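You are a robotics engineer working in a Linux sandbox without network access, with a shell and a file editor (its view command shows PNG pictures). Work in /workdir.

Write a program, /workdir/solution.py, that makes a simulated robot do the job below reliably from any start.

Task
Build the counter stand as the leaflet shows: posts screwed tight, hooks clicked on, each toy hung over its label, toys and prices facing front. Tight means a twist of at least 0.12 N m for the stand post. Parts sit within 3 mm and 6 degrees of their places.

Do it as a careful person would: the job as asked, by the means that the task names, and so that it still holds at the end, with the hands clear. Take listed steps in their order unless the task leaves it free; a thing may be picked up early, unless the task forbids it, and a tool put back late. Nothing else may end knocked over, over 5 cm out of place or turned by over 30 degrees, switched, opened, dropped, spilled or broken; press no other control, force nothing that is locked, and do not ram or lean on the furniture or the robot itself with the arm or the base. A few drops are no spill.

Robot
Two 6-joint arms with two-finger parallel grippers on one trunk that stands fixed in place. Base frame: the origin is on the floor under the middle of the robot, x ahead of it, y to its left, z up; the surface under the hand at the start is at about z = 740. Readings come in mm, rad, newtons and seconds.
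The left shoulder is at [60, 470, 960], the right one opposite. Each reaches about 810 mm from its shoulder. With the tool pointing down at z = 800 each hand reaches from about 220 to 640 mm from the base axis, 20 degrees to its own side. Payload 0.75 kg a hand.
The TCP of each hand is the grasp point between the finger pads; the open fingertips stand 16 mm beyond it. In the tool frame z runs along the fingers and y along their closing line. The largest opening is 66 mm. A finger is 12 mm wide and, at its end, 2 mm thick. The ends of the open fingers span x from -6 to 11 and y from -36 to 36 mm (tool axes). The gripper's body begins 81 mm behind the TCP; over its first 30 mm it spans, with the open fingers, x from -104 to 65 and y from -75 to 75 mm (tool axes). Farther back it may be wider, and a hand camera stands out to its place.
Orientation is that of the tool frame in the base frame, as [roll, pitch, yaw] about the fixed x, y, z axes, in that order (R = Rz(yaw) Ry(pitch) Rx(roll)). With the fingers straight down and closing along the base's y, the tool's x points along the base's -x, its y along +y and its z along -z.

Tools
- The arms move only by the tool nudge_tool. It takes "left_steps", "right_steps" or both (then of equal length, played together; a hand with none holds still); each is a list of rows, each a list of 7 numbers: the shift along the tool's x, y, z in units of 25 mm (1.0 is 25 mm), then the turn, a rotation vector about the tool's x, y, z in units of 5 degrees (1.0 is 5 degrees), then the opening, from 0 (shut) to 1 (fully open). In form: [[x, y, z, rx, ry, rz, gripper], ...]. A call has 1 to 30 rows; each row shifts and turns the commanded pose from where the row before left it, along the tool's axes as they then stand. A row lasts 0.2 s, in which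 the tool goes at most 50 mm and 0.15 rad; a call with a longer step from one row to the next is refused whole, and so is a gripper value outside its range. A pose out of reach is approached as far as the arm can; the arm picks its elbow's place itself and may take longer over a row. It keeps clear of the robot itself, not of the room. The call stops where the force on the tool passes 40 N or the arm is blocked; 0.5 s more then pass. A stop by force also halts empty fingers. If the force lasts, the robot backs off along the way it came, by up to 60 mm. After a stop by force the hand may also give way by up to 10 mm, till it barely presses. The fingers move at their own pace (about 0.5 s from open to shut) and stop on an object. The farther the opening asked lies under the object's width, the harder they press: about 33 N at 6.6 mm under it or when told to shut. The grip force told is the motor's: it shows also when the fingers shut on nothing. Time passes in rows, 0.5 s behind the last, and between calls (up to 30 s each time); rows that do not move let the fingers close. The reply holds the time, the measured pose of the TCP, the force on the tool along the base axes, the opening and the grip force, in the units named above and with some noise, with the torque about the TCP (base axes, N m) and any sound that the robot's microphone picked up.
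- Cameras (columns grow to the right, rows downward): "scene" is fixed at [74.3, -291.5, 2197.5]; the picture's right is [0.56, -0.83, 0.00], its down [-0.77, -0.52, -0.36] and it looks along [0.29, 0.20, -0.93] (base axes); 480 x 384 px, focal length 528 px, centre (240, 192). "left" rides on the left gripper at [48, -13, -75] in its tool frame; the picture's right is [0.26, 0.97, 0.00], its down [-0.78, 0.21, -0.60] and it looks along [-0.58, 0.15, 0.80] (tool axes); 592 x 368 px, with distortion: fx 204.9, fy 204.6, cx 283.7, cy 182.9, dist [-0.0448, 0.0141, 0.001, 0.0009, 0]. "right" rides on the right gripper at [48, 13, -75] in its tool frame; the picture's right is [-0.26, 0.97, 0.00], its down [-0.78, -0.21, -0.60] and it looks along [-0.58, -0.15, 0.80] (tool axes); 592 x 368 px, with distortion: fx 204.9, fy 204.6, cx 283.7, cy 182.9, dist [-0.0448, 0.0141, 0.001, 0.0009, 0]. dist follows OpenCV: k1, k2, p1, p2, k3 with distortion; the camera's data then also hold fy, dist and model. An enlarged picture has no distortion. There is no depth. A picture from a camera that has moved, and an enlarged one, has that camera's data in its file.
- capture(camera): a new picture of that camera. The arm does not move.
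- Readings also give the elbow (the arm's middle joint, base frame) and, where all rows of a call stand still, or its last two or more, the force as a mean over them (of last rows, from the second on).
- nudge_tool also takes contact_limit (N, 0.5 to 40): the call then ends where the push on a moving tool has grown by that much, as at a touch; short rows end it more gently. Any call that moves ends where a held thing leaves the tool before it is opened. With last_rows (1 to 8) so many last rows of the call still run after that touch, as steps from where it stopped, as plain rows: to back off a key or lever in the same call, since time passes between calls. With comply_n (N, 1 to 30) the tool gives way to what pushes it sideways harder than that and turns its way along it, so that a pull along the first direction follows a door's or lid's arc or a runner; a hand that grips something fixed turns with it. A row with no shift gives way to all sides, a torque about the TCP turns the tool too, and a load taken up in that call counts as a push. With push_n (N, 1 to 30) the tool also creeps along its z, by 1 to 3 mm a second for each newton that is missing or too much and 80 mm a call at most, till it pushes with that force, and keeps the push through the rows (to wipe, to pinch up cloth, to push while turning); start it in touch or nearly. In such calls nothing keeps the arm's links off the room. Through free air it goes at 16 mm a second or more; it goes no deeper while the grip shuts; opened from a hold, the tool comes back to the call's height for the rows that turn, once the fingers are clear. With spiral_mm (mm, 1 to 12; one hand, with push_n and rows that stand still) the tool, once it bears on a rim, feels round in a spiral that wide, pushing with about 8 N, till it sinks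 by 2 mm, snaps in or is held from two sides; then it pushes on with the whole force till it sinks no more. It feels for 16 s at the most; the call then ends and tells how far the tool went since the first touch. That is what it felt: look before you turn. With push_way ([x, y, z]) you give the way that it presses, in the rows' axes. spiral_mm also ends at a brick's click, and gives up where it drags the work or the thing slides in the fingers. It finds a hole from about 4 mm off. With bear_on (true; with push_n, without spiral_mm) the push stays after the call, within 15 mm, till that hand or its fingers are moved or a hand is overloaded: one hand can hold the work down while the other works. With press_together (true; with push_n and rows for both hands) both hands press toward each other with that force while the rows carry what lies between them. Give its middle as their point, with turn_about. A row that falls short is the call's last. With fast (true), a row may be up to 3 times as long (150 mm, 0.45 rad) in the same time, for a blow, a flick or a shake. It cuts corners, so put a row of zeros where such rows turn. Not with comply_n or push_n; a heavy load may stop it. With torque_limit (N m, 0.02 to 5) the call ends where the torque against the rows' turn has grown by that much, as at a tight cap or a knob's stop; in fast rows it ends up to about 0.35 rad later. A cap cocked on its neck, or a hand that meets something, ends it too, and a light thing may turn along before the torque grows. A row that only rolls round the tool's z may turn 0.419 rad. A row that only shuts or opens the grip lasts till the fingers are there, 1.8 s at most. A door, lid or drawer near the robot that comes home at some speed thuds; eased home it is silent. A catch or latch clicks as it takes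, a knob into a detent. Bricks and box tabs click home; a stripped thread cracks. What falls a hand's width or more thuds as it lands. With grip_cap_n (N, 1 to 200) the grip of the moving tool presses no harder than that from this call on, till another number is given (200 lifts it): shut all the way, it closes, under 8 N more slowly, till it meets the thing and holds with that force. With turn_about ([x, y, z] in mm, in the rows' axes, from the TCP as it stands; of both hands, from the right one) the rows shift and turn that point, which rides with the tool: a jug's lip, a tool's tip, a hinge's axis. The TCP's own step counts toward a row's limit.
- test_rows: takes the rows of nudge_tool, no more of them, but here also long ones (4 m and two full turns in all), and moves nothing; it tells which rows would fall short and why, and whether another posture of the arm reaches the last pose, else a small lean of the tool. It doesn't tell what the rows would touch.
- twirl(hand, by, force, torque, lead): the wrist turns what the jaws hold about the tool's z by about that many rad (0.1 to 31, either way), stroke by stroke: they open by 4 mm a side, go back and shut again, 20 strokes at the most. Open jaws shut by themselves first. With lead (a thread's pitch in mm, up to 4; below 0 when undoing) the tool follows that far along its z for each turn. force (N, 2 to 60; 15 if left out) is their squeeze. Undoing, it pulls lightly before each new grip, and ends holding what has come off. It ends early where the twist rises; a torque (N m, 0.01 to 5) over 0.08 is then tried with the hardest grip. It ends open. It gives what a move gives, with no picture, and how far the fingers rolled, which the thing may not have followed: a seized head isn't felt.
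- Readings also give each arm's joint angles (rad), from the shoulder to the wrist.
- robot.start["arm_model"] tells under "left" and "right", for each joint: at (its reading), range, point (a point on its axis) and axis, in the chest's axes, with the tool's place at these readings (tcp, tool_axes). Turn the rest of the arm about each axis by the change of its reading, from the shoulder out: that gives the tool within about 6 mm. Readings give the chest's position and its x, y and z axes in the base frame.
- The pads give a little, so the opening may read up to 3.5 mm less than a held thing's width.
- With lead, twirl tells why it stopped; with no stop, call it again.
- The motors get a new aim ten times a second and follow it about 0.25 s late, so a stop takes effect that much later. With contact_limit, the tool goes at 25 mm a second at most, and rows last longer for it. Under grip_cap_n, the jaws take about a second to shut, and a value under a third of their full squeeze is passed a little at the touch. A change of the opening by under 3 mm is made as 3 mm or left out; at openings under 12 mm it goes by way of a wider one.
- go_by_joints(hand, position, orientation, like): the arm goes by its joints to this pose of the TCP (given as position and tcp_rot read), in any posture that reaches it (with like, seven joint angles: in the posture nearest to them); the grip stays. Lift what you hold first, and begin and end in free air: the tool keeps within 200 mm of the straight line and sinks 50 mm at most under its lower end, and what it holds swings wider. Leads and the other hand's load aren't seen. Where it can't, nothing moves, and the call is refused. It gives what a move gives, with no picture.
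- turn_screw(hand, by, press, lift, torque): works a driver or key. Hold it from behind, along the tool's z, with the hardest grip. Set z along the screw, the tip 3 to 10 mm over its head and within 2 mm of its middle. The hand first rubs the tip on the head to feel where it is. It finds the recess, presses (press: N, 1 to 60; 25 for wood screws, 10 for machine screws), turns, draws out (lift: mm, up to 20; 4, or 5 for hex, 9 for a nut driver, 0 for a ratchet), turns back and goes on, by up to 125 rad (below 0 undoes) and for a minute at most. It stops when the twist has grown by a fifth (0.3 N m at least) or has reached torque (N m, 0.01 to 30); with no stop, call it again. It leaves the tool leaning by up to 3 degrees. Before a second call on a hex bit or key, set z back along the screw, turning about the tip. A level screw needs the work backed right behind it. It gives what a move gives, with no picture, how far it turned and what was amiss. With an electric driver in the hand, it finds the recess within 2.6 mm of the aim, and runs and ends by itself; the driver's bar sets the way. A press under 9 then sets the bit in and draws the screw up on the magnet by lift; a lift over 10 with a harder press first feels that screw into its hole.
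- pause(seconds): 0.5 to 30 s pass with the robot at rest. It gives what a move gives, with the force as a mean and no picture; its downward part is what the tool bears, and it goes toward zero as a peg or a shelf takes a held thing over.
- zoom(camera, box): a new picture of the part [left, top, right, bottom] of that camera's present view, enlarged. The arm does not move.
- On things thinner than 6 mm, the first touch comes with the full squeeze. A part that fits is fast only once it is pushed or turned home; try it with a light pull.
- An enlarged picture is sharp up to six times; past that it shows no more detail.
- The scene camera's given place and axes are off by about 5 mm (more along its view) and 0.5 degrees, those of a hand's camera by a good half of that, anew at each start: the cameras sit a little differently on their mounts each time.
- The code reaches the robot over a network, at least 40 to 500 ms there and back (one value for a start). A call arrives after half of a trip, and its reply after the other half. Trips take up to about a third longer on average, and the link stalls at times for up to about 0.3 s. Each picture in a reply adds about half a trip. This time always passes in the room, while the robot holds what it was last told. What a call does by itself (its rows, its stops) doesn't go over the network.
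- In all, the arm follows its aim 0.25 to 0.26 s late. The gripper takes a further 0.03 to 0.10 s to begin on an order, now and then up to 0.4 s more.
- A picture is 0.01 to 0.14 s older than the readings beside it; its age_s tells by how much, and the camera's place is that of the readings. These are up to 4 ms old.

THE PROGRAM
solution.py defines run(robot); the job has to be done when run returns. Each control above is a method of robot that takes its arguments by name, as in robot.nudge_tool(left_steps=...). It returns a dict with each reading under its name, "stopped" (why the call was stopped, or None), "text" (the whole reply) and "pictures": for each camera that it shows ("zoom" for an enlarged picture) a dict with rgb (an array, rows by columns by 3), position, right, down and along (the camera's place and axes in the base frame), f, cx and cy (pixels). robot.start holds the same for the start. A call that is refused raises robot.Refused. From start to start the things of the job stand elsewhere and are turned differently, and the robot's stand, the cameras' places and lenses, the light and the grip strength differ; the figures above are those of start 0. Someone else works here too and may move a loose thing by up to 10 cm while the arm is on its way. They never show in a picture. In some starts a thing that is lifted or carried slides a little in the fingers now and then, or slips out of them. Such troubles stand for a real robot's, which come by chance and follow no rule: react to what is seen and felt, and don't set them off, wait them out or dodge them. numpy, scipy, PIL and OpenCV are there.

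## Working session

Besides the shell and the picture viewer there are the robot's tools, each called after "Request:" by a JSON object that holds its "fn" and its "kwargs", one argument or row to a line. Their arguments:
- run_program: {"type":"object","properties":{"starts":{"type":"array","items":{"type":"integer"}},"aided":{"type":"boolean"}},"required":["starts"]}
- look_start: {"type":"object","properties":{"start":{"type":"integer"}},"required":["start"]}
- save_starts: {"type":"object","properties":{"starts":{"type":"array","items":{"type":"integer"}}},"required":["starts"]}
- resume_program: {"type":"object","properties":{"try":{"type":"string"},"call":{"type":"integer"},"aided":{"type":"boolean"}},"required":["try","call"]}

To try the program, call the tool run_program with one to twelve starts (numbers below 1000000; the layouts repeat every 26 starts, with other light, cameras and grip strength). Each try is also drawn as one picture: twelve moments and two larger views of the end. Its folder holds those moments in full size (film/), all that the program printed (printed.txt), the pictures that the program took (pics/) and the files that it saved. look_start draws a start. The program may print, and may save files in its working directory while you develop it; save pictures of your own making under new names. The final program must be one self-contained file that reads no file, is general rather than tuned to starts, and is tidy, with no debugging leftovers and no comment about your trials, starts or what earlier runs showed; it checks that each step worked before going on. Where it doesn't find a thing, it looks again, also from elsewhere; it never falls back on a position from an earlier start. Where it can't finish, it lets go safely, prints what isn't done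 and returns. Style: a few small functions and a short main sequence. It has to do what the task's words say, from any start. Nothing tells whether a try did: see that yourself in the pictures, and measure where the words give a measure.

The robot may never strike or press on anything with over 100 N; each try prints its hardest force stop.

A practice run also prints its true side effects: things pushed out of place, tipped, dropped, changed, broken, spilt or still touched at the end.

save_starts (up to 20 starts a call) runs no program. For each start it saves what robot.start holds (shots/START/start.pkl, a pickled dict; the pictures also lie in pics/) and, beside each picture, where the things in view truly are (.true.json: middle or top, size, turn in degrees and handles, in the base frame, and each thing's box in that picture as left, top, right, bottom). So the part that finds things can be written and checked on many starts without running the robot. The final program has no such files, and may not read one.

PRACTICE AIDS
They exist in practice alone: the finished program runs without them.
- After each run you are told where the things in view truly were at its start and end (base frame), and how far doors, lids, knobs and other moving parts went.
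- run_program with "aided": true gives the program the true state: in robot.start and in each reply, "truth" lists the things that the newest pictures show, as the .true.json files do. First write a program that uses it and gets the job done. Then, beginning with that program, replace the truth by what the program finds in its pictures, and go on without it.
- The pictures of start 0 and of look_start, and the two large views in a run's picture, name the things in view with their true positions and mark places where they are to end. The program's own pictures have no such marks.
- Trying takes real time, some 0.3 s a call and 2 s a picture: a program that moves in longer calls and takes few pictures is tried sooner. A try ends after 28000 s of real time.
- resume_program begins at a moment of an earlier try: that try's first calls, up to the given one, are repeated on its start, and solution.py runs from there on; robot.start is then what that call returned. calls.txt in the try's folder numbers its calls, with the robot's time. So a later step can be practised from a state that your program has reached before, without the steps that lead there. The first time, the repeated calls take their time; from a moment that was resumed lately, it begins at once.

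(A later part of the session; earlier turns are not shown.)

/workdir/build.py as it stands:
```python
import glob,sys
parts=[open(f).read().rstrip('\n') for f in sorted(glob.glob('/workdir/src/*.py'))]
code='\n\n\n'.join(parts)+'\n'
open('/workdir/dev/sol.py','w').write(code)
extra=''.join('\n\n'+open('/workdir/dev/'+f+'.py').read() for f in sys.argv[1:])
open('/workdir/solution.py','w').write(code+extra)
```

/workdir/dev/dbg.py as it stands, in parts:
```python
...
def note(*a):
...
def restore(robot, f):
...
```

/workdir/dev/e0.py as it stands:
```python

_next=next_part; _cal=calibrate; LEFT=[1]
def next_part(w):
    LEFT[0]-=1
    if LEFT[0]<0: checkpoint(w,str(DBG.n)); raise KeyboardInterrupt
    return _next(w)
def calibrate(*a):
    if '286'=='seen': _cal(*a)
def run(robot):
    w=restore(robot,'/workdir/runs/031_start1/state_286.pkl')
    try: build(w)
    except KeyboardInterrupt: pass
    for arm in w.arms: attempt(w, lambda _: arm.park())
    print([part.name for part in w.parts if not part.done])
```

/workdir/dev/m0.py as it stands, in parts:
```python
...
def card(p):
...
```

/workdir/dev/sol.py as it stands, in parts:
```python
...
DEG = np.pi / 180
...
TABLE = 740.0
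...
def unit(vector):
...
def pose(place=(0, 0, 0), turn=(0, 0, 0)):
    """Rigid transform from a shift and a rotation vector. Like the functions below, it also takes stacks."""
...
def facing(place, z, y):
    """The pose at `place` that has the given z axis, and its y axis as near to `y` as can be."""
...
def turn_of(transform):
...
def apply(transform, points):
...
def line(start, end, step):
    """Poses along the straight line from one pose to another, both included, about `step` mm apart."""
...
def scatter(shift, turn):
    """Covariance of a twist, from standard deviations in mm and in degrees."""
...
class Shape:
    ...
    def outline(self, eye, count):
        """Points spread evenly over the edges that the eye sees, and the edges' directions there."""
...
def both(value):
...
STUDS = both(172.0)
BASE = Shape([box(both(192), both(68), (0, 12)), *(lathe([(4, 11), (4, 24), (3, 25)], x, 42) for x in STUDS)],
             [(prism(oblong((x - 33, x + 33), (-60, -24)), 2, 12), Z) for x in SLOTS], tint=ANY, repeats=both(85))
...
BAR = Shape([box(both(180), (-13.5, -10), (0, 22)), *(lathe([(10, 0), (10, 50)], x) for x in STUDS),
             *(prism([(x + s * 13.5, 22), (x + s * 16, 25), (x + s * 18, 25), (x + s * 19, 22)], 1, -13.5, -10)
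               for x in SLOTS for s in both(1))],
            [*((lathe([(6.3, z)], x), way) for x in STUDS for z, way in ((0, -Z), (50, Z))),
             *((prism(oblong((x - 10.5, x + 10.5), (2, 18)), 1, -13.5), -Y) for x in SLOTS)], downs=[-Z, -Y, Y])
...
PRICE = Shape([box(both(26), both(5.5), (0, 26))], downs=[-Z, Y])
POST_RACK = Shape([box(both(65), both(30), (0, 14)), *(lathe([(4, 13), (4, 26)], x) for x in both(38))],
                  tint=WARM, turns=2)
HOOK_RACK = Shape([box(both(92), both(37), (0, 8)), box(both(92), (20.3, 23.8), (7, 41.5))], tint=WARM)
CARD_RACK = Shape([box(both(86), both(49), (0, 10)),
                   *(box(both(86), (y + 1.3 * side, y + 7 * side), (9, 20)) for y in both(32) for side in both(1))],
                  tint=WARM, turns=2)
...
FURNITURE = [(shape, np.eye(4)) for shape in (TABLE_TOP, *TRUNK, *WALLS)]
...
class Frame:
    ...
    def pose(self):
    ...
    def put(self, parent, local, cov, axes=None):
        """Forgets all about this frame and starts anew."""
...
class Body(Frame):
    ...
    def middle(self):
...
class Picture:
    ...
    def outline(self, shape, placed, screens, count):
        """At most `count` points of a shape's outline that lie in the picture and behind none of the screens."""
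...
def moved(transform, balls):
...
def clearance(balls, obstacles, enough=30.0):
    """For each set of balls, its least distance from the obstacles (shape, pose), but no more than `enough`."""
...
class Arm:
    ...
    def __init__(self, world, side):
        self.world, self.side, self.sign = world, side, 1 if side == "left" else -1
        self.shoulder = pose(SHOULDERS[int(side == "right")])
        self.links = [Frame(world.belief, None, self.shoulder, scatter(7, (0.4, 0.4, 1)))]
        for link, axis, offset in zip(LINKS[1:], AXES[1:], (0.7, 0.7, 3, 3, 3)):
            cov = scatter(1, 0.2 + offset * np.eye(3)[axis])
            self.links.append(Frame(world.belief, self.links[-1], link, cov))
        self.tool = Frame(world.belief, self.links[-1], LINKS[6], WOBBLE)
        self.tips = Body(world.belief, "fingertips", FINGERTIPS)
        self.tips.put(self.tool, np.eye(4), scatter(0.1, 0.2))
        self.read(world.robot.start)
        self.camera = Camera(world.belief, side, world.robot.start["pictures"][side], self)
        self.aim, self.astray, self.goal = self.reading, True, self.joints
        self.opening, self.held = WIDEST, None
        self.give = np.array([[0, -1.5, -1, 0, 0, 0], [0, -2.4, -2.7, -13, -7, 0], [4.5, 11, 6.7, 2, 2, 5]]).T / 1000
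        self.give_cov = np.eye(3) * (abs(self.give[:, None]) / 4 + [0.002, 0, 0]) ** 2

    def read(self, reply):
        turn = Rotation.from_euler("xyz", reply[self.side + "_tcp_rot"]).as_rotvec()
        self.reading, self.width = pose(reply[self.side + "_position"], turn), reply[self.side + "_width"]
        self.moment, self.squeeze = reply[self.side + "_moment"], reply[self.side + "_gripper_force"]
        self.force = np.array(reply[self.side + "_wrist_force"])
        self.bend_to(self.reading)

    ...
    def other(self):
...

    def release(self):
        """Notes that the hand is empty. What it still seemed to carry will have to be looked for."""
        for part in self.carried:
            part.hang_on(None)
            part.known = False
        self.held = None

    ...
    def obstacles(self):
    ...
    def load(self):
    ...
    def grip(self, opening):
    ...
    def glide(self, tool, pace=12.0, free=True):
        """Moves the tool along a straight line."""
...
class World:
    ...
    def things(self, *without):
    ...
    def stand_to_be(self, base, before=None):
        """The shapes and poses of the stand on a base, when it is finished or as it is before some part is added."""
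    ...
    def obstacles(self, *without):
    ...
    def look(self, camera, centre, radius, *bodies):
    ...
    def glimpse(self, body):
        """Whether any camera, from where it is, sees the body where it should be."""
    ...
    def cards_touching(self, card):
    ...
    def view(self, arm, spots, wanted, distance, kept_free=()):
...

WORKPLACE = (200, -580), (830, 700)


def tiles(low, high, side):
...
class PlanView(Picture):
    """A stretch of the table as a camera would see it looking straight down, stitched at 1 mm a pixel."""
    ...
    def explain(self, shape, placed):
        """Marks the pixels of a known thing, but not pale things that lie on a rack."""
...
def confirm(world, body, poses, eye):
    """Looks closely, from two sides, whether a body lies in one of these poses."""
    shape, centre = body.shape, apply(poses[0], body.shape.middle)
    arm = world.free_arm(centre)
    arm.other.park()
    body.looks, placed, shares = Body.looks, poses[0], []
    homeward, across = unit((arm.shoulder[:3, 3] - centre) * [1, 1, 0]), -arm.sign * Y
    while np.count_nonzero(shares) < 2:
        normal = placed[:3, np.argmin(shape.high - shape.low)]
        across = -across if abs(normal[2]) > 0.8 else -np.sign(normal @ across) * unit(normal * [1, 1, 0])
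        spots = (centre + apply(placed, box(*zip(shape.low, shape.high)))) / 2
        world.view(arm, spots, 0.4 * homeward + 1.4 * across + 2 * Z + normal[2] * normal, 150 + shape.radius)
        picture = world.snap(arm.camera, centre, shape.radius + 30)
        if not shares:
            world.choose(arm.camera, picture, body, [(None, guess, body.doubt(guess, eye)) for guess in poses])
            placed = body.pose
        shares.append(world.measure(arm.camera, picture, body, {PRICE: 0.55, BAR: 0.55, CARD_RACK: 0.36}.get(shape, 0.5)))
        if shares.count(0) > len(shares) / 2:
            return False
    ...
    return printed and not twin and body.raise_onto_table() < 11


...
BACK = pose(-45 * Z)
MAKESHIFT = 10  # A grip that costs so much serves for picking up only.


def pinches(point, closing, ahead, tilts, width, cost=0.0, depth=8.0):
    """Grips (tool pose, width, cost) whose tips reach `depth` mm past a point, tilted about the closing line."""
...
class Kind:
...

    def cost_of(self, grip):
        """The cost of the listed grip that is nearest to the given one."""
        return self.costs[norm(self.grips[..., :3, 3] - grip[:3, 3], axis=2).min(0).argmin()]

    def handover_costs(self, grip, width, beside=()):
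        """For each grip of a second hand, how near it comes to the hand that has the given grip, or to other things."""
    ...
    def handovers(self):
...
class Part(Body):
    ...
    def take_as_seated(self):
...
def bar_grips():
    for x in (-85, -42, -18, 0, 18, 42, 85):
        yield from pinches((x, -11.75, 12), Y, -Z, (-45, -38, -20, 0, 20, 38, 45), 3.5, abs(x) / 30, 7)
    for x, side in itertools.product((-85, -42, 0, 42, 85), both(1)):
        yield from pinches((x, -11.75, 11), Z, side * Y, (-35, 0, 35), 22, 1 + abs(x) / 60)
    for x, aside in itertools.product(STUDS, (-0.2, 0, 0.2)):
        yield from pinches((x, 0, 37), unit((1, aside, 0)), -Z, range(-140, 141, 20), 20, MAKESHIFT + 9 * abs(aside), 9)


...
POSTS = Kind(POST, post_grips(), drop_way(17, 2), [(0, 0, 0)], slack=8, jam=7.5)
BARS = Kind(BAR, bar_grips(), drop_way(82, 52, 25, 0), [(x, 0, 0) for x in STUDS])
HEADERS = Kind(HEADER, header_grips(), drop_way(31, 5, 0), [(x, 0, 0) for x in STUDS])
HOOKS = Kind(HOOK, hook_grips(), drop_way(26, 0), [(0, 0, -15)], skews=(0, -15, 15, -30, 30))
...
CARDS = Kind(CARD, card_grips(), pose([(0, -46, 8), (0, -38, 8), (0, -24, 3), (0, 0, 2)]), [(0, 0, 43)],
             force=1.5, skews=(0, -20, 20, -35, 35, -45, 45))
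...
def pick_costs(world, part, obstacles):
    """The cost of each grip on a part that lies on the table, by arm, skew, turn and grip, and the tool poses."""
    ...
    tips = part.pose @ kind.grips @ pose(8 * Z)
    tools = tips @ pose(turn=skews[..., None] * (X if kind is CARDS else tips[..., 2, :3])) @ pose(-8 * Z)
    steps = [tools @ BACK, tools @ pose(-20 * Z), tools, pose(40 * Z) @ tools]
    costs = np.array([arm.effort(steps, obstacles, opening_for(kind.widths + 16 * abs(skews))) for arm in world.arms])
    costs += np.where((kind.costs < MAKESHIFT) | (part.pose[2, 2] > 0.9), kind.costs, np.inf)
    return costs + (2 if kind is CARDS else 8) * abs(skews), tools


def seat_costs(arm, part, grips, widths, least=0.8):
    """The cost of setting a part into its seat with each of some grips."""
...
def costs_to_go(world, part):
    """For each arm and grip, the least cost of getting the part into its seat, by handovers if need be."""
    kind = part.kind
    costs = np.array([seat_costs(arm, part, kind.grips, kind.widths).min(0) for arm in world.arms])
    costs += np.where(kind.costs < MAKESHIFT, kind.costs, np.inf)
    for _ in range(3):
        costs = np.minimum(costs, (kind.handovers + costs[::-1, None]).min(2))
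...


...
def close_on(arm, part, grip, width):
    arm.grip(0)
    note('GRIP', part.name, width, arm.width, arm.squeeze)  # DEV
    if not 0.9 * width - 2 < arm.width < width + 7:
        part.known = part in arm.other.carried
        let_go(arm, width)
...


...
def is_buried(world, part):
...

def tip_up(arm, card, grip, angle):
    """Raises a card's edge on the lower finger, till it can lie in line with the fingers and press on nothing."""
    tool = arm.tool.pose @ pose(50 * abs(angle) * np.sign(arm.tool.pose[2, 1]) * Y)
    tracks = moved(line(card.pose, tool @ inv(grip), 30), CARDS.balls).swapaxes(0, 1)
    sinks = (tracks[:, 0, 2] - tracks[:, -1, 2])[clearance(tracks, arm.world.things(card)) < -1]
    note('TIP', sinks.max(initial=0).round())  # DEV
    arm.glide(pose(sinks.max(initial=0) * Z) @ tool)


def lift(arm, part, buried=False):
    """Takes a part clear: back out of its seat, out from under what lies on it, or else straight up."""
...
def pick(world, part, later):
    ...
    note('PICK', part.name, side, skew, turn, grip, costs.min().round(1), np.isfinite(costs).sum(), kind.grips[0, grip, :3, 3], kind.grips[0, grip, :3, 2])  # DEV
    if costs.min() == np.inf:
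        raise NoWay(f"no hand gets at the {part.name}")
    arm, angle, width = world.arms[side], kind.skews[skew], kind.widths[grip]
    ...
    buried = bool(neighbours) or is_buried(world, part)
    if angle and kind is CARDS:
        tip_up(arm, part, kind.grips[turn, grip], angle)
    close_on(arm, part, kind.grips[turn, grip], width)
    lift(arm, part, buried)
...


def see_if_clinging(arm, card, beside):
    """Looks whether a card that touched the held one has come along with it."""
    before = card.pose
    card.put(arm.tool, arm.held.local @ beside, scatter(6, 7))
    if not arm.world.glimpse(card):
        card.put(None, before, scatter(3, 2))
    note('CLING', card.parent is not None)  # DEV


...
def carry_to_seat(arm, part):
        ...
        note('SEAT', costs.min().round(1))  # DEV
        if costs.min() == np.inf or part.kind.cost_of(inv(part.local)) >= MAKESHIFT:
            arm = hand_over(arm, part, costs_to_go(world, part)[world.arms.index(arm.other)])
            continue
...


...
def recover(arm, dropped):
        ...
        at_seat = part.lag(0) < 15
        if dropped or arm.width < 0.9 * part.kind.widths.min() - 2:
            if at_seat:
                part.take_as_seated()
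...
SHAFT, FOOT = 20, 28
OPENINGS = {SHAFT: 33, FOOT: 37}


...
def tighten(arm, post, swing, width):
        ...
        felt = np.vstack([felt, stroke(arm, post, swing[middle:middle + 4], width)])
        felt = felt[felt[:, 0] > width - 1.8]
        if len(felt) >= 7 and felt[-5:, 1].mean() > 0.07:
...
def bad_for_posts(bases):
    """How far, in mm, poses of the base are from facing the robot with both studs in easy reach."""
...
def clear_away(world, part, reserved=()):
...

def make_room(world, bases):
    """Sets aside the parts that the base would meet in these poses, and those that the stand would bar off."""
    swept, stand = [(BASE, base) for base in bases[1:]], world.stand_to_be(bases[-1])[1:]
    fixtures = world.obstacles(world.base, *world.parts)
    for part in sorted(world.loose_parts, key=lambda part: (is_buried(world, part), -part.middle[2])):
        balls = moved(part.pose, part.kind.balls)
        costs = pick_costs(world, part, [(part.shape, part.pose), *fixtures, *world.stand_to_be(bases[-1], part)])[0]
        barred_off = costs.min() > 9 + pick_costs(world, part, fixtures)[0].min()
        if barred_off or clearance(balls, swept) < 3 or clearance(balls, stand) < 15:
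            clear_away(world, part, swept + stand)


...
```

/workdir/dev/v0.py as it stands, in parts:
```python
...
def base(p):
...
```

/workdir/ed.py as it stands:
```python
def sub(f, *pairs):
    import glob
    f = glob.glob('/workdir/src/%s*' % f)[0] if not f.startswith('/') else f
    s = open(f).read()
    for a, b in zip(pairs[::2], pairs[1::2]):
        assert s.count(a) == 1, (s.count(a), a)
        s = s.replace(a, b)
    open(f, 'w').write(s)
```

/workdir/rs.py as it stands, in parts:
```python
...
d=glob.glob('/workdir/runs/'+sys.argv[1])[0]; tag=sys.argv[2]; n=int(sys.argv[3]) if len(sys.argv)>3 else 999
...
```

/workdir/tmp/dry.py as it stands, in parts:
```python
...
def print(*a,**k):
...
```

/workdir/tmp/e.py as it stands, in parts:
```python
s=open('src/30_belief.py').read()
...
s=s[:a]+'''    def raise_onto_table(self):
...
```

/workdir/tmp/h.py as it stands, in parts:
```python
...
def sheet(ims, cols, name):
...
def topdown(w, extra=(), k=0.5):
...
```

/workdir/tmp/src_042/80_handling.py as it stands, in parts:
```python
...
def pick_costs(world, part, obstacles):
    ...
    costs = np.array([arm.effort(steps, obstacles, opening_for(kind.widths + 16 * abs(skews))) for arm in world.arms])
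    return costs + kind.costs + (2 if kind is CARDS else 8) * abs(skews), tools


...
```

View /workdir/tmp/m.png

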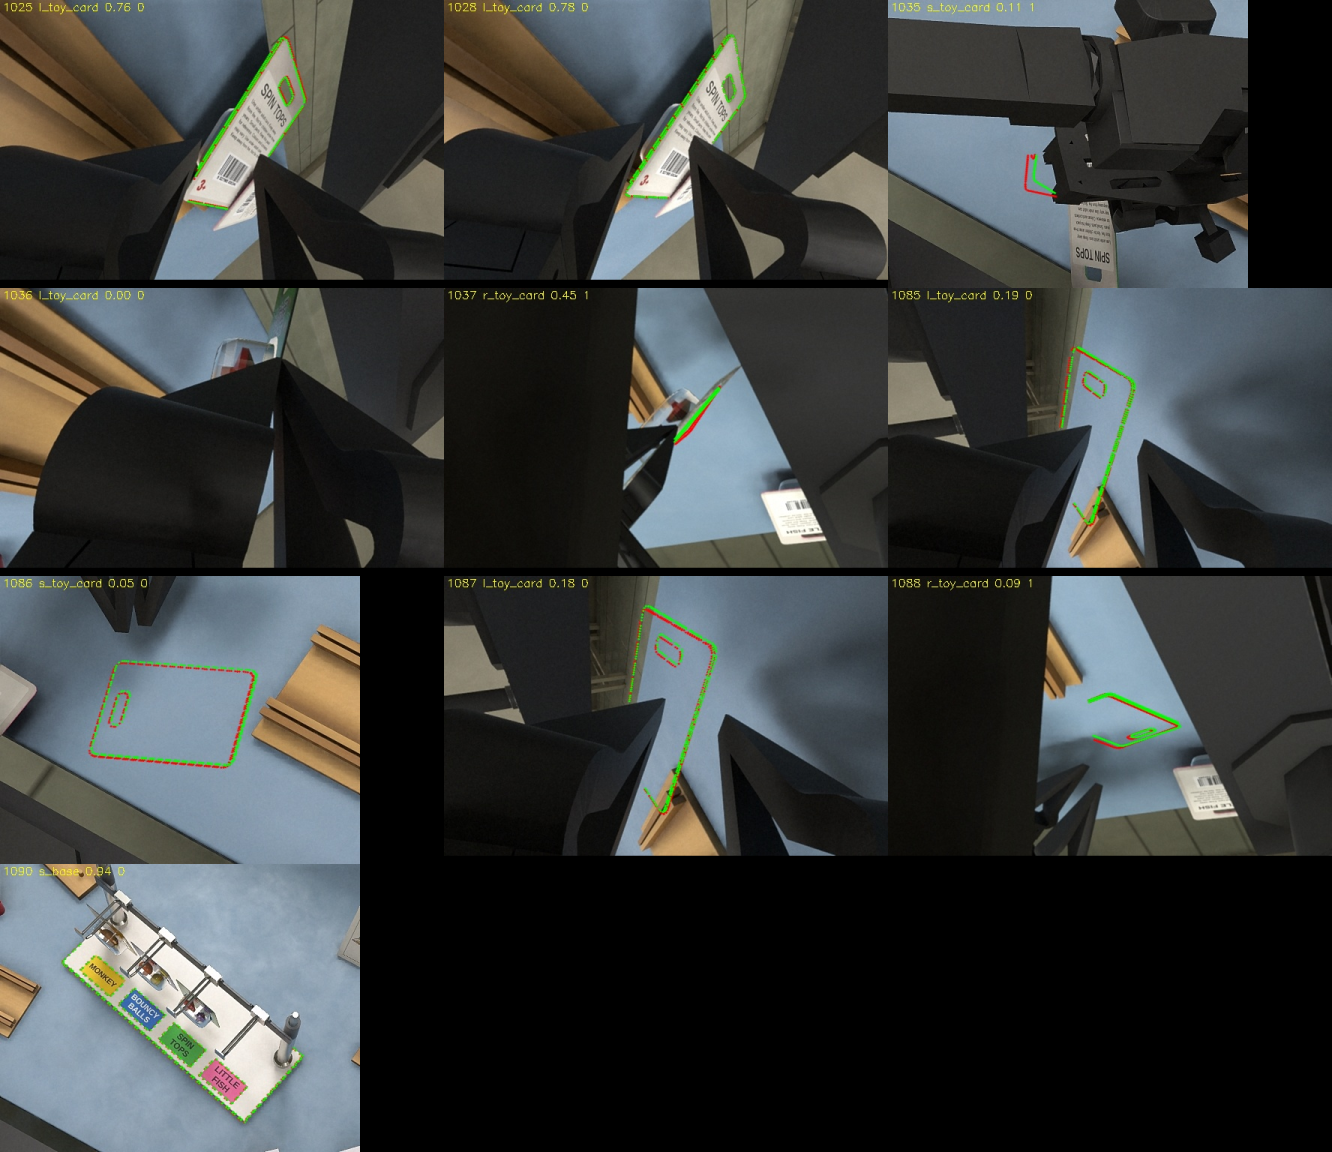

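```bash
cd /workdir; PYTHONPATH=. python - <<'E'
from ed import sub
sub('50', """        self.read(world.robot.start)
""", """        self.strength = 0
        self.read(world.robot.start)
""", """        self.force = np.array(reply[self.side + "_wrist_force"])
""", """        self.force, self.strength = np.array(reply[self.side + "_wrist_force"]), max(self.strength, self.squeeze)
""", """    def release(self):
""", """    def pinches(self, width):
        \"\"\"Whether the shut fingers have something so wide between them. On nothing they squeeze less hard.\"\"\"
        return self.width > 0.9 * width - 2 and self.squeeze > 0.84 * self.strength

    def release(self):
""")
sub('80', """    tools = tips @ pose(turn=skews[..., None] * (X if kind is CARDS else tips[..., 2, :3])) @ pose(-8 * Z)
""", """    axes = {CARDS: X, BARS: kind.grips[..., 0, :3]}.get(kind, tips[..., 2, :3])
    tools = tips @ pose(turn=skews[..., None] * axes) @ pose(-8 * Z)
""", """    costs += np.where((kind.costs < MAKESHIFT) | (part.pose[2, 2] > 0.9), kind.costs, np.inf)
    return costs + (2 if kind is CARDS else 8) * abs(skews), tools
""", """    return costs + kind.costs + (2 if kind is CARDS else 8) * abs(skews), tools
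""", """    costs = np.array([seat_costs(arm, part, kind.grips, kind.widths).min(0) for arm in world.arms])
    costs += np.where(kind.costs < MAKESHIFT, kind.costs, np.inf)
""", """    costs = np.array([seat_costs(arm, part, kind.grips, kind.widths).min(0) for arm in world.arms]) + kind.costs
""", """    arm.grip(0)
    note('GRIP', part.name, width, arm.width, arm.squeeze)  # DEV
    if not 0.9 * width - 2 < arm.width < width + 7:
""", """    opening = arm.opening
    arm.grip(0)
    note('GRIP', part.name, width, arm.width, arm.squeeze)  # DEV
    if not arm.pinches(width) or arm.width > opening - 6:
""", """def tip_up(arm, card, grip, angle):
    \"\"\"Raises a card's edge on the lower finger, till it can lie in line with the fingers and press on nothing.\"\"\"
    tool = arm.tool.pose @ pose(50 * abs(angle) * np.sign(arm.tool.pose[2, 1]) * Y)
    tracks = moved(line(card.pose, tool @ inv(grip), 30), CARDS.balls).swapaxes(0, 1)
    sinks = (tracks[:, 0, 2] - tracks[:, -1, 2])[clearance(tracks, arm.world.things(card)) < -1]
    note('TIP', sinks.max(initial=0).round())  # DEV
    arm.glide(pose(sinks.max(initial=0) * Z) @ tool)


""", "", """    if angle and kind is CARDS:
        tip_up(arm, part, kind.grips[turn, grip], angle)
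""", "", """    before = card.pose
    card.put(arm.tool, arm.held.local @ beside, scatter(6, 7))
    if not arm.world.glimpse(card):
        card.put(None, before, scatter(3, 2))
    note('CLING', card.parent is not None)  # DEV
""", """    world, before = arm.world, card.pose
    card.put(arm.tool, arm.held.local @ beside, scatter(8, 9))
    with contextlib.suppress(NoWay):
        arm.glide(pose(max(TABLE + 25 - moved(arm.tool.pose, arm.load())[:, 2].min(), 10) * Z) @ arm.tool.pose, free=False)
        world.view(arm.other, card.middle, card.pose[:3, 1] * np.sign(card.pose[2, 1]), 230)
        if world.look(arm.other.camera, card.middle, 110, card)[0] > 0.6:
            note('CLING', True)  # DEV
            return
    card.put(None, before, scatter(8, 5))
    world.glimpse(card)
    note('CLING', False)  # DEV
""", """        if costs.min() == np.inf or part.kind.cost_of(inv(part.local)) >= MAKESHIFT:
""", """        if costs.min() == np.inf:
""", """        if dropped or arm.width < 0.9 * part.kind.widths.min() - 2:
""", """        if dropped or not arm.pinches(part.kind.widths.min()):
""")
sub('70', """MAKESHIFT = 10  # A grip that costs so much serves for picking up only.
""", "", """    def cost_of(self, grip):
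        \"\"\"The cost of the listed grip that is nearest to the given one.\"\"\"
        return self.costs[norm(self.grips[..., :3, 3] - grip[:3, 3], axis=2).min(0).argmin()]

""", "", """    for x in (-85, -42, -18, 0, 18, 42, 85):
        yield from pinches((x, -11.75, 12), Y, -Z, (-45, -38, -20, 0, 20, 38, 45), 3.5, abs(x) / 30, 7)
    for x, side in itertools.product((-85, -42, 0, 42, 85), both(1)):
        yield from pinches((x, -11.75, 11), Z, side * Y, (-35, 0, 35), 22, 1 + abs(x) / 60)
    for x, aside in itertools.product(STUDS, (-0.2, 0, 0.2)):
        yield from pinches((x, 0, 37), unit((1, aside, 0)), -Z, range(-140, 141, 20), 20, MAKESHIFT + 9 * abs(aside), 9)
""", """    for x in (-42, -18, -9, 0, 9, 18, 42):
        yield from pinches((x, -11.75, 12), Y, -Z, (-45, -38, -20, 0, 20, 38, 45), 3.5, (x / 16) ** 2, 7)
        for side in both(1):
            yield from pinches((x, -11.75, 11), Z, side * Y, (-35, 0, 35), 22, 1 + (x / 22) ** 2)
""", """[(x, 0, 0) for x in STUDS])
HEADERS""", """[(x, 0, 0) for x in STUDS], skews=(0, -15, 15, -25, 25, -35, 35))
HEADERS""")
sub('65', "{PRICE: 0.55, BAR: 0.55, CARD_RACK: 0.36}.get(shape, 0.5)", "CONVINCING.get(shape, 0.5)", """WORKPLACE = (200, -580), (830, 700)
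""", """WORKPLACE = (200, -580), (830, 700)
CONVINCING = {PRICE: 0.55, BAR: 0.55, POST_RACK: 0.66, HOOK_RACK: 0.66, CARD_RACK: 0.36}  # Shares of the outline.
""")
sub('85', """OPENINGS = {SHAFT: 33, FOOT: 37}
""", """OPENINGS, NARROWEST = {SHAFT: 33, FOOT: 37}, {SHAFT: 18.2, FOOT: 24.6}
""", "felt[:, 0] > width - 1.8", "felt[:, 0] > NARROWEST[width]")
sub('87', """def make_room(world, bases):
    \"\"\"Sets aside the parts that the base would meet in these poses, and those that the stand would bar off.\"\"\"
    swept, stand = [(BASE, base) for base in bases[1:]], world.stand_to_be(bases[-1])[1:]
    fixtures = world.obstacles(world.base, *world.parts)
    for part in sorted(world.loose_parts, key=lambda part: (is_buried(world, part), -part.middle[2])):
        balls = moved(part.pose, part.kind.balls)
        costs = pick_costs(world, part, [(part.shape, part.pose), *fixtures, *world.stand_to_be(bases[-1], part)])[0]
        barred_off = costs.min() > 9 + pick_costs(world, part, fixtures)[0].min()
        if barred_off or clearance(balls, swept) < 3 or clearance(balls, stand) < 15:
            clear_away(world, part, swept + stand)
""", """def is_at_risk(world, part, base):
    \"\"\"Whether the stand on that base would bar a part off, or the taking of its neighbour push it off the table.\"\"\"
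    around = world.obstacles(world.base, *(other for other in world.parts if other.step <= part.step and other is not part))
    now, later = (pick_costs(world, part, around + stand)[0] for stand in ([], world.stand_to_be(base, part)))
    choice_now, choice_later = ((costs < now.min() + 4).sum() for costs in (now, later))
    teeters = world.cards_touching(part) and clearance(np.r_[part.middle, 0][None], world.brinks) < 0
    return teeters or choice_later < min(5, choice_now / 3)


def make_room(world, bases):
    \"\"\"Sets aside the parts that the base would meet in these poses, and those that are at risk where they are.\"\"\"
    swept, stand = [(BASE, base) for base in bases[1:]], world.stand_to_be(bases[-1])[1:]
    for part in sorted(world.loose_parts, key=lambda part: (is_buried(world, part), -part.middle[2])):
        balls = moved(part.pose, part.kind.balls)
        if clearance(balls, swept) < 3 or clearance(balls, stand) < 15 or is_at_risk(world, part, bases[-1]):
            clear_away(world, part, swept + stand)
""")
E
python build.py dbg x e1; grep -n "def undump" -A25 dev/*.py | grep -v sol.py | cut -c1-200 | head -50; grep -n "def _named" -A6 dev/x.py dev/dbg.py | cut -c1-220; cat tmp/cf_stats.py | head -20
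```

```text
dev/dbg.py:65:def undump(f, robot=None):
dev/dbg.py-66-    names = _named(); names['#robot'] = robot
dev/dbg.py-67-    class U(pickle.Unpickler):
dev/dbg.py-68-        def persistent_load(s, k): return names.get(k)
dev/dbg.py-69-    return U(open(f, 'rb')).load()
dev/dbg.py-70-def checkpoint(world, tag):
dev/dbg.py-71-    note('CHECKPOINT', tag); dump((world, DBG.n), 'state_%s.pkl' % tag)
dev/dbg.py-72-def restore(robot, f):
dev/dbg.py-73-    world, DBG.n = undump(f, robot); DBG.world = world
dev/dbg.py-74-    if robot:
dev/dbg.py-75-        for a in world.arms: a.read(robot.start)
dev/dbg.py-76-    return world
dev/dbg.py:51:def _named():
dev/dbg.py-52-    G = globals(); out = {}
dev/dbg.py-53-    for k, v in G.items():
dev/dbg.py-54-        if isinstance(v, (Shape, type, types.FunctionType)) and (isinstance(v, Shape) or getattr(v, '__module__', None) == World.__module__): out[k] = v
dev/dbg.py-55-        elif type(v).__name__ == 'Kind': out[k] = v
dev/dbg.py-56-        elif isinstance(v, list) and v and isinstance(v[0], Shape): out.update({'%s#%d' % (k, i): x for i, x in enumerate(v)})
dev/dbg.py-57-    return out
import re,glob,sys,collections,numpy as np
sys.path.insert(0,'/workdir'); from truthlib import things
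S=collections.defaultdict(list)
for d in sorted(sum([glob.glob('/workdir/runs/%s_start*'%r) for r in sys.argv[1:]],[])):
    s=int(d.split('start')[1])
    if s==71: continue
    T=things(s%26); sh=[]; cand=0; nr=0
    try: L=open(d+'/log.txt').read().split('\n')
    except: continue
    if not any('MISSING' in l for l in L): continue
    for l in L:
        if 'MISSING' in l: break
        if ' CAND ' in l: sh=[]; cand=max(map(float,re.search(r'\d \[([^\]]*)\]',l)[1].split()))
        m=re.search(r'fit \w+ (ok|FAIL) share ([\d.]+)',l)
        if m: sh.append(float(m[2]))
        m=re.search(r'CONFIRM (.*) (True|False) \[(.*)\]',l)
        if m and sh:
            p=np.array(m[3].split(),float); key={'price holder':'price','toy card':'toy card','bar':'hook bar','hook':'display hook','post':'stand post','base':'base','header':'header'}.get(m[1])
            name=m[1]+(' %d'%p[2].round() if m[1]=='rack' else '')
            true=any(key in t['name'] and np.linalg.norm((p-t['centre'])[:2])<22 for t in T) if key else cand>.4
```

```bash
cd /workdir; sed -i 's/def pinches(self, width)/def has_hold(self, width)/' src/50*; sed -i 's/arm\.pinches(/arm.has_hold(/' src/80*; PYTHONPATH=. python - <<'E'
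from ed import sub
sub('65', """    \"\"\"A stretch of the table as a camera would see it looking straight down, stitched at 1 mm a pixel.\"\"\"

    def __init__(self, world, camera, low, high):
        self.pose, self.stretch = facing(camera.pose[:3, 3], -Z, -X), (low, high)
""", """    \"\"\"A stretch of the table as a camera would see it looking straight down, stitched at 1 mm a pixel.

    A view `on_base` serves to find what lies on the base, where colours are of no help.
    \"\"\"

    def __init__(self, world, camera, low, high, on_base=False):
        self.pose, self.stretch, self.on_base = facing(camera.pose[:3, 3], -Z, -X), (low, high), on_base
""", """        for thing in world.things():
            self.explain(*thing)
""", """        for thing in world.things(on_base and world.base):
            self.explain(*thing)
""", """        layers[self.taken] = 110, 230, 255
""", """        if self.on_base:
            layers[:] = 205, 205, 0
        layers[self.taken] = 110, 230, 255
""", """        for rest in shape.rests:
""", """        for rest in pose(12 * self.on_base * Z) @ shape.rests:
""", """    yield view
    for spot in""", """    yield view
    if world.base.known and world.wanted <= set(world.parts):
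        corners = apply(world.base.pose, np.vstack(BASE.ends))[:, :2]
        yield PlanView(world, world.scene, corners.min(0), corners.max(0), on_base=True)
    for spot in""")
E
python build.py dbg x e1; cat rs.py; grep -n "def keep_plan" -A8 dev/x.py dev/dbg.py | cut -c1-200; ls runs/043_start92/*.pkl; ./lg 043_start92 'INSTALL|MISHAP' 100 | head; cat > tmp/sq2.py <<'E'
import re,glob,numpy as np
R=[]
for f in glob.glob('/workdir/runs/04[0-3]_*/log.txt'):
    t=open(f).read()
    g=[float(m[4]) for m in re.finditer(r'GRIP (\D+) ([\d.]+) ([\d.]+) ([\d.]+)\n',t)]
    h=[float(m[1]) for m in re.finditer(r'FELT .* ([\d.]+)\n',t)]
    if g and h: R.append(round(max(h)/max(g),3))
print(sorted(R))
E
python tmp/sq2.py
```

```text
# usage: rs.py RUN_startS TAG [stop_after_n_installs] -> builds a solution.py that resumes from that checkpoint
import sys,os,glob
d=glob.glob('/workdir/runs/'+sys.argv[1])[0]; tag=sys.argv[2]; n=int(sys.argv[3]) if len(sys.argv)>3 else 999
open('/workdir/dev/e0.py','w').write(f'''
_next=next_part; _cal=calibrate; LEFT=[{n}]
def next_part(w):
    LEFT[0]-=1
    if LEFT[0]<0: checkpoint(w,str(DBG.n)); raise KeyboardInterrupt
    return _next(w)
def calibrate(*a):
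    if {tag!r}=='seen': _cal(*a)
def run(robot):
    w=restore(robot,'{d}/state_{tag}.pkl')
    try: build(w)
    except KeyboardInterrupt: pass
    for arm in w.arms: attempt(w, lambda _: arm.park())
    print([part.name for part in w.parts if not part.done])
''')
os.system('python /workdir/build.py dbg x e0')
dev/x.py:3:def keep_plan(w, view):
dev/x.py-4-    cv2.imwrite('plan%d.jpg' % DBG.n, view.rgb[..., ::-1]); l = view.light; view.light = None; dump((view, w), 'plan%d.pkl' % DBG.n); view.light = l
dev/x.py-5-def misfit(self):
dev/x.py-6-    error = inv(self.host.pose @ self.seat @ self.kind.turns) @ self.pose
dev/x.py-7-    error = error[norm(turn_of(error), axis=1).argmin()]
dev/x.py-8-    return ((apply(self.pose, self.kind.spots) - apply(self.pose @ inv(error), self.kind.spots)) @ self.host.pose[:3, :3]).round(1).tolist(), (turn_of(error) / DEG).round(1).tolist()
dev/x.py-9-def report(w):
dev/x.py-10-    import re; sys.path.insert(0, '/workdir'); from truthlib import things
dev/x.py-11-    T = things(int(re.search(r'start(\d+)', os.getcwd())[1]) % 26); off = w.base.middle - [t for t in T if 'base' in t['name']][0]['centre']
runs/043_start92/plan21.pkl
runs/043_start92/plan332.pkl
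runs/043_start92/plan337.pkl
runs/043_start92/plan341.pkl
runs/043_start92/plan348.pkl
runs/043_start92/plan353.pkl
runs/043_start92/plan359.pkl
runs/043_start92/plan364.pkl
runs/043_start92/plan371.pkl
runs/043_start92/plan376.pkl
runs/043_start92/plan397.pkl
runs/043_start92/plan403.pkl
runs/043_start92/plan408.pkl
runs/043_start92/plan415.pkl
runs/043_start92/plan420.pkl
runs/043_start92/plan428.pkl
runs/043_start92/plan433.pkl
runs/043_start92/plan439.pkl
runs/043_start92/plan444.pkl
runs/043_start92/plan464.pkl
runs/043_start92/plan470.pkl
runs/043_start92/plan475.pkl
runs/043_start92/plan481.pkl
runs/043_start92/plan486.pkl
runs/043_start92/plan492.pkl
runs/043_start92/plan496.pkl
runs/043_start92/plan501.pkl
runs/043_start92/plan506.pkl
runs/043_start92/plan527.pkl
runs/043_start92/plan533.pkl
runs/043_start92/plan538.pkl
runs/043_start92/plan545.pkl
runs/043_start92/plan550.pkl
runs/043_start92/plan556.pkl
runs/043_start92/plan561.pkl
runs/043_start92/plan568.pkl
runs/043_start92/plan57.pkl
runs/043_start92/plan573.pkl
runs/043_start92/plan593.pkl
runs/043_start92/plan599.pkl
runs/043_start92/plan604.pkl
runs/043_start92/plan610.pkl
runs/043_start92/plan615.pkl
runs/043_start92/plan621.pkl
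runs/043_start92/plan625.pkl
runs/043_start92/plan631.pkl
runs/043_start92/plan636.pkl
runs/043_start92/plan656.pkl
runs/043_start92/plan662.pkl
runs/043_start92/plan667.pkl
runs/043_start92/plan675.pkl
runs/043_start92/plan680.pkl
runs/043_start92/plan686.pkl
runs/043_start92/plan690.pkl
runs/043_start92/plan697.pkl
runs/043_start92/plan702.pkl
runs/043_start92/state_176.pkl
runs/043_start92/state_301.pkl
runs/043_start92/state_317.pkl
runs/043_start92/state_382.pkl
runs/043_start92/state_449.pkl
runs/043_start92/state_512.pkl
runs/043_start92/state_578.pkl
runs/043_start92/state_641.pkl
runs/043_start92/state_seen.pkl
176 INSTALL post 0 0
301 INSTALL post 1 0
309 MISHAP stopped in row 13 (left hand): the held thing left the tool; the commanded pose is now th
317 INSTALL post 1 1
376 MISHAP the post is nowhere to be seen [66.0, 66.0]
382 INSTALL post 1 2
444 MISHAP the post is nowhere to be seen [66.0, 66.0]
449 INSTALL post 1 3
506 MISHAP the post is nowhere to be seen [66.0, 66.0]
512 INSTALL post 1 4
[0.982, 0.992, 0.994, 0.994, 0.994, 0.996, 0.997, 0.997, 0.997, 0.997, 1.0, 1.0, 1.0, 1.003, 1.003, 1.003, 1.004, 1.004, 1.004, 1.004, 1.006, 1.006, 1.006, 1.006, 1.007, 1.008, 1.009, 1.009, 1.01, 1.012, 1.012, 1.016, 1.02]
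```

```bash
cd /workdir; PYTHONPATH=. python - <<'E'
from ed import sub
sub('50', """        self.strength = 0
""", "", """and whose sag and stiction are learnt as it moves.\"\"\"
""", """and whose sag and stiction are learnt as it moves.\"\"\"
    strength = 0.0
""")
E
python rs.py 043_start92 317 2
cat > tmp/bp.py <<'E'
exec(open('/workdir/tmp/h.py').read())
def note(*a): pass
def latest(n): return sorted(glob.glob('/workdir/tmp/seen/%d.pkl'%n)+glob.glob('/workdir/tmp/seen/%d[a-z].pkl'%n))[-1]
print(len(BARS.widths), BARS.handovers.min())
for n in range(26):
    w=restore(None,latest(n) if n!=12 else '/workdir/tmp/seen/12b.pkl'); out=[]
    bar=w.parts[2]
    for p in w.parts[:2]: p.take_as_seated()
    if bad_for_posts(w.base.pose)>45: b0=w.base.local; w.base.local=pose((520,0,740),-np.pi/2*Z); later=costs_to_go(w,bar); w.base.local=b0
    else: later=costs_to_go(w,bar)
    for ob,l in ((w.obstacles(),later),(w.obstacles(*w.parts[:2]),0*later)):
        c=pick_costs(w,bar,ob)[0]+l[:,None,None]
        side, skew, turn, grip = np.unravel_index(c.argmin(), c.shape)
        tip=apply(BARS.grips[0,grip],(3.5,0,8.5))
        out.append('%s %.1f (later %.1f) n%d skew %d x %d tilt %d'%('lr'[side],c.min(),l[side,grip],np.isfinite(c).sum(),round(BARS.skews[skew]/DEG),round(tip[0]),round(np.arcsin(BARS.grips[0,grip,0,2])/DEG)))
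    print(n,bar.middle.round(),round(bar.pose[2,2],1),round(turn_of(bar.pose)[2]/DEG),' | '.join(out),flush=True)
E
python tmp/bp.py
```

```text
138 4.0
0 [441.  30. 768.] 1.0 -102 l 10.1 (later 7.5) n230 skew 0 x -18 tilt 38 | l nan (later nan) n230 skew 0 x -42 tilt -38
1 [420. 102. 768.] 1.0 -91 r 10.3 (later 7.1) n132 skew 0 x 18 tilt -38 | l nan (later nan) n133 skew 0 x -42 tilt -38
2 [650. -59. 765.] 1.0 90 l inf (later 6.8) n0 skew 0 x -42 tilt 20 | l nan (later nan) n0 skew 0 x -42 tilt -38
3 [366.  83. 767.] 1.0 -90 l 2.1 (later 0.2) n213 skew 0 x 0 tilt 38 | l nan (later nan) n213 skew 0 x -42 tilt -38
4 [328. -55. 767.] 1.0 -90 r 5.8 (later 2.0) n202 skew 0 x 9 tilt -38 | l nan (later nan) n202 skew 0 x -42 tilt -38
5 [413.  48. 766.] 1.0 -90 l 10.3 (later 7.7) n165 skew 0 x -18 tilt 20 | l nan (later nan) n165 skew 0 x -42 tilt -38
6 [421.  41. 767.] 1.0 -91 l 10.0 (later 7.6) n255 skew 0 x -18 tilt 20 | l nan (later nan) n255 skew 0 x -42 tilt -38
7 [369. -48. 767.] 1.0 88 r 10.7 (later 7.6) n197 skew 0 x -18 tilt 38 | l nan (later nan) n208 skew 0 x -42 tilt -38
8 [430.  65. 766.] 1.0 -93 l 10.2 (later 8.4) n140 skew 0 x -9 tilt 38 | l nan (later nan) n140 skew 0 x -42 tilt -38
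9 [414.  49. 766.] 1.0 -90 l 10.0 (later 7.6) n169 skew 0 x -18 tilt 20 | l nan (later nan) n169 skew 0 x -42 tilt -38
10 [409.  45. 766.] 1.0 -90 l 11.0 (later 8.4) n153 skew 0 x -18 tilt 20 | l nan (later nan) n153 skew 0 x -42 tilt -38
11 [375.  66. 766.] 1.0 90 l 5.1 (later 2.7) n204 skew 0 x 0 tilt 20 | l nan (later nan) n205 skew 0 x -42 tilt -38
12 [289.  48. 767.] 1.0 95 l 11.3 (later 8.8) n213 skew 0 x -18 tilt 0 | l nan (later nan) n253 skew 0 x -42 tilt -38
13 [418.  24. 766.] 1.0 90 l 11.2 (later 8.4) n150 skew 0 x 18 tilt -38 | l nan (later nan) n150 skew 0 x -42 tilt -38
14 [355.  41. 766.] 1.0 84 r 11.2 (later 8.5) n236 skew 0 x -18 tilt 20 | l nan (later nan) n236 skew 0 x -42 tilt -38
15 [385. 154. 766.] 1.0 -77 l 7.7 (later 3.1) n137 skew 0 x 9 tilt 45 | l nan (later nan) n137 skew 0 x -42 tilt -38
16 [ 423. -201.  766.] 1.0 -98 r 11.1 (later 9.0) n157 skew 0 x 9 tilt -38 | l nan (later nan) n157 skew 0 x -42 tilt -38
17 [427. 117. 766.] 1.0 -91 l 10.6 (later 7.9) n172 skew 0 x -18 tilt 38 | l nan (later nan) n186 skew 0 x -42 tilt -38
18 [ 371. -104.  768.] 1.0 -89 r 1.9 (later 0.5) n248 skew 0 x 0 tilt -38 | l nan (later nan) n257 skew 0 x -42 tilt -38
19 [396. -27. 766.] 1.0 89 l 11.8 (later 8.8) n200 skew 0 x 18 tilt -38 | l nan (later nan) n226 skew 0 x -42 tilt -38
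20 [438.  95. 766.] 1.0 -97 l 11.0 (later 8.2) n135 skew 0 x -18 tilt 38 | l nan (later nan) n135 skew 0 x -42 tilt -38
21 [421. -51. 768.] 1.0 -90 r 10.0 (later 7.4) n187 skew 0 x 18 tilt -38 | l nan (later nan) n187 skew 0 x -42 tilt -38
22 [435.  50. 768.] 1.0 -86 l 21.3 (later 7.5) n2 skew -15 x -42 tilt 0 | l nan (later nan) n9 skew 0 x -42 tilt -38
23 [414.  76. 766.] 1.0 -90 l 10.1 (later 7.6) n185 skew 0 x -18 tilt 20 | l nan (later nan) n185 skew 0 x -42 tilt -38
24 [356. 124. 767.] 1.0 -88 l 2.0 (later 0.2) n174 skew 0 x 0 tilt 38 | l nan (later nan) n174 skew 0 x -42 tilt -38
25 [358.  99. 767.] 1.0 -90 l 2.4 (later 0.7) n236 skew 0 x 0 tilt 38 | l nan (later nan) n236 skew 0 x -42 tilt -38/workdir/tmp/bp.py:11: RuntimeWarning: invalid value encountered in multiply
  for ob,l in ((w.obstacles(),later),(w.obstacles(*w.parts[:2]),0*later)):
```

Request:
{"fn": "resume_program", "kwargs": {
  "try": "043_start92",
  "call": 317
}}

```text
start 92: the program ran to its end; ended at 1061 s after 163 calls; force stops 0; side effects: none; picture: runs/045_start92/film.png
truly, at the start (base frame, mm): stand base middle [498.0, 40.0, 752.0], turned -86.0 degrees; hook bar middle [347.0, 41.0, 765.0], turned 84.0 degrees; yellow toy card middle [601.0, 518.0, 751.0], turned 113.0 degrees; blue toy card middle [424.0, 554.0, 751.0], turned 161.0 degrees; green toy card middle [261.0, 461.0, 755.0], turned -165.0 degrees; pink toy card middle [349.0, 543.0, 766.0], turned 127.0 degrees; price ticket holder middle [355.0, -407.0, 753.0], turned 81.0 degrees; price ticket holder middle [437.0, -246.0, 753.0], turned -16.0 degrees; price ticket holder middle [452.0, -328.0, 753.0], turned -111.0 degrees; price ticket holder middle [392.0, -380.0, 753.0],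 turned 88.0 degrees; header sign middle [256.0, 104.0, 770.0], turned -94.0 degrees; stand post middle [454.0, 369.0, 864.0], turned -79.0 degrees; stand post middle [468.0, 294.0, 864.0], turned -79.0 degrees; display hook middle [535.0, -242.0, 782.0], turned -90.0 degrees; display hook middle [535.0, -288.0, 782.0], turned -90.0 degrees; display hook middle [535.0, -334.0, 782.0], turned -90.0 degrees
truly, at the end (base frame, mm): stand base middle [501.0, 40.0, 752.0], turned -86.0 degrees; hook bar middle [347.0, 41.0, 765.0], turned 84.0 degrees; yellow toy card middle [601.0, 518.0, 751.0], turned 113.0 degrees; blue toy card middle [424.0, 554.0, 751.0], turned 161.0 degrees; green toy card middle [261.0, 461.0, 755.0], turned -165.0 degrees; pink toy card middle [349.0, 543.0, 766.0], turned 127.0 degrees; price ticket holder middle [355.0, -407.0, 753.0], turned 81.0 degrees; price ticket holder middle [437.0, -246.0, 753.0], turned -16.0 degrees; price ticket holder middle [452.0, -328.0, 753.0], turned -111.0 degrees; price ticket holder middle [392.0, -380.0, 753.0], turned 88.0 degrees; header sign middle [256.0, 104.0, 770.0], turned -94.0 degrees; stand post middle [554.0, -129.0, 862.0], turned -119.0 degrees; stand post middle [531.0, 214.0, 862.0], turned -101.0 degrees; display hook middle [535.0, -242.0, 782.0], turned -90.0 degrees; display hook middle [535.0, -288.0, 782.0], turned -90.0 degrees; display hook middle [535.0, -334.0, 782.0], turned -90.0 degrees
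['bar', 'hook', 'hook', 'hook', 'hook', 'toy card', 'toy card', 'toy card', 'toy card', 'price holder', 'price holder', 'price holder', 'price holder', 'header']
```

```bash
cd /workdir; cat > tmp/b2.py <<'E'
exec(open('/workdir/tmp/h.py').read())
ims=[]
for n in ('2c','22c'):
    w=restore(None,'/workdir/tmp/seen/%s.pkl'%n); ims.append(topdown(w,k=.7)); bar=w.parts[2]
    c,tools=pick_costs(w,bar,FURNITURE); print(n,'free',np.isfinite(c).sum((2,3)))
    for b in w.bodies:
        if norm(b.middle-bar.middle)<400: print('  ',b.name,b.middle.round(),np.isfinite(pick_costs(w,bar,FURNITURE+[(b.shape,b.pose)])[0]).sum((0,2,3)))
sheet(ims,1,'/workdir/tmp/m.png')
E
python tmp/b2.py | awk '!s[$1 $(NF-3) $(NF-2) $NF]++'
```

```text
2c free [[0 0 0 0 0 0 0]
 [0 0 0 0 0 0 0]]
   base [510.  27. 753.] [0 0 0 0 0 0 0]
   leaflet [ 831. -278.  869.] [0 0 0 0 0 0 0]
   header [337.  97. 773.] [0 0 0 0 0 0 0]
   bar [650. -59. 765.] [0 0 0 0 0 0 0]
   rack [ 567. -316.  753.] [0 0 0 0 0 0 0]
   toy card [501. 290. 752.] [0 0 0 0 0 0 0]
   price holder [ 412. -342.  753.] [0 0 0 0 0 0 0]
   hook [ 538. -227.  768.] [0 0 0 0 0 0 0]
22c free [[36 27 42 20 35  0  7]
 [18  7 27  0 26  0 11]]
   base [675. 179. 753.] [54 34 69 20 61  0 18]
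   header [296. 169. 771.] [54 34 69 20 61  0  1]
   bar [435.  50. 768.] [54 30 65 20 61  0 18]
   rack [631. 395. 753.] [54 34 69 20 61  0 18]
   post [641. 359. 864.] [54 34 69 20 61  0 18]
   toy card [391.  45. 755.] [2 4 1 2 0 0 0]
   toy card [484. 437. 770.] [54 34 69 20 61  0 18]
   price holder [ 411. -234.  753.] [54 34 69 20 61  0 18]
   hook [ 565. -194.  780.] [54 34 69 20 61  0 18]
```

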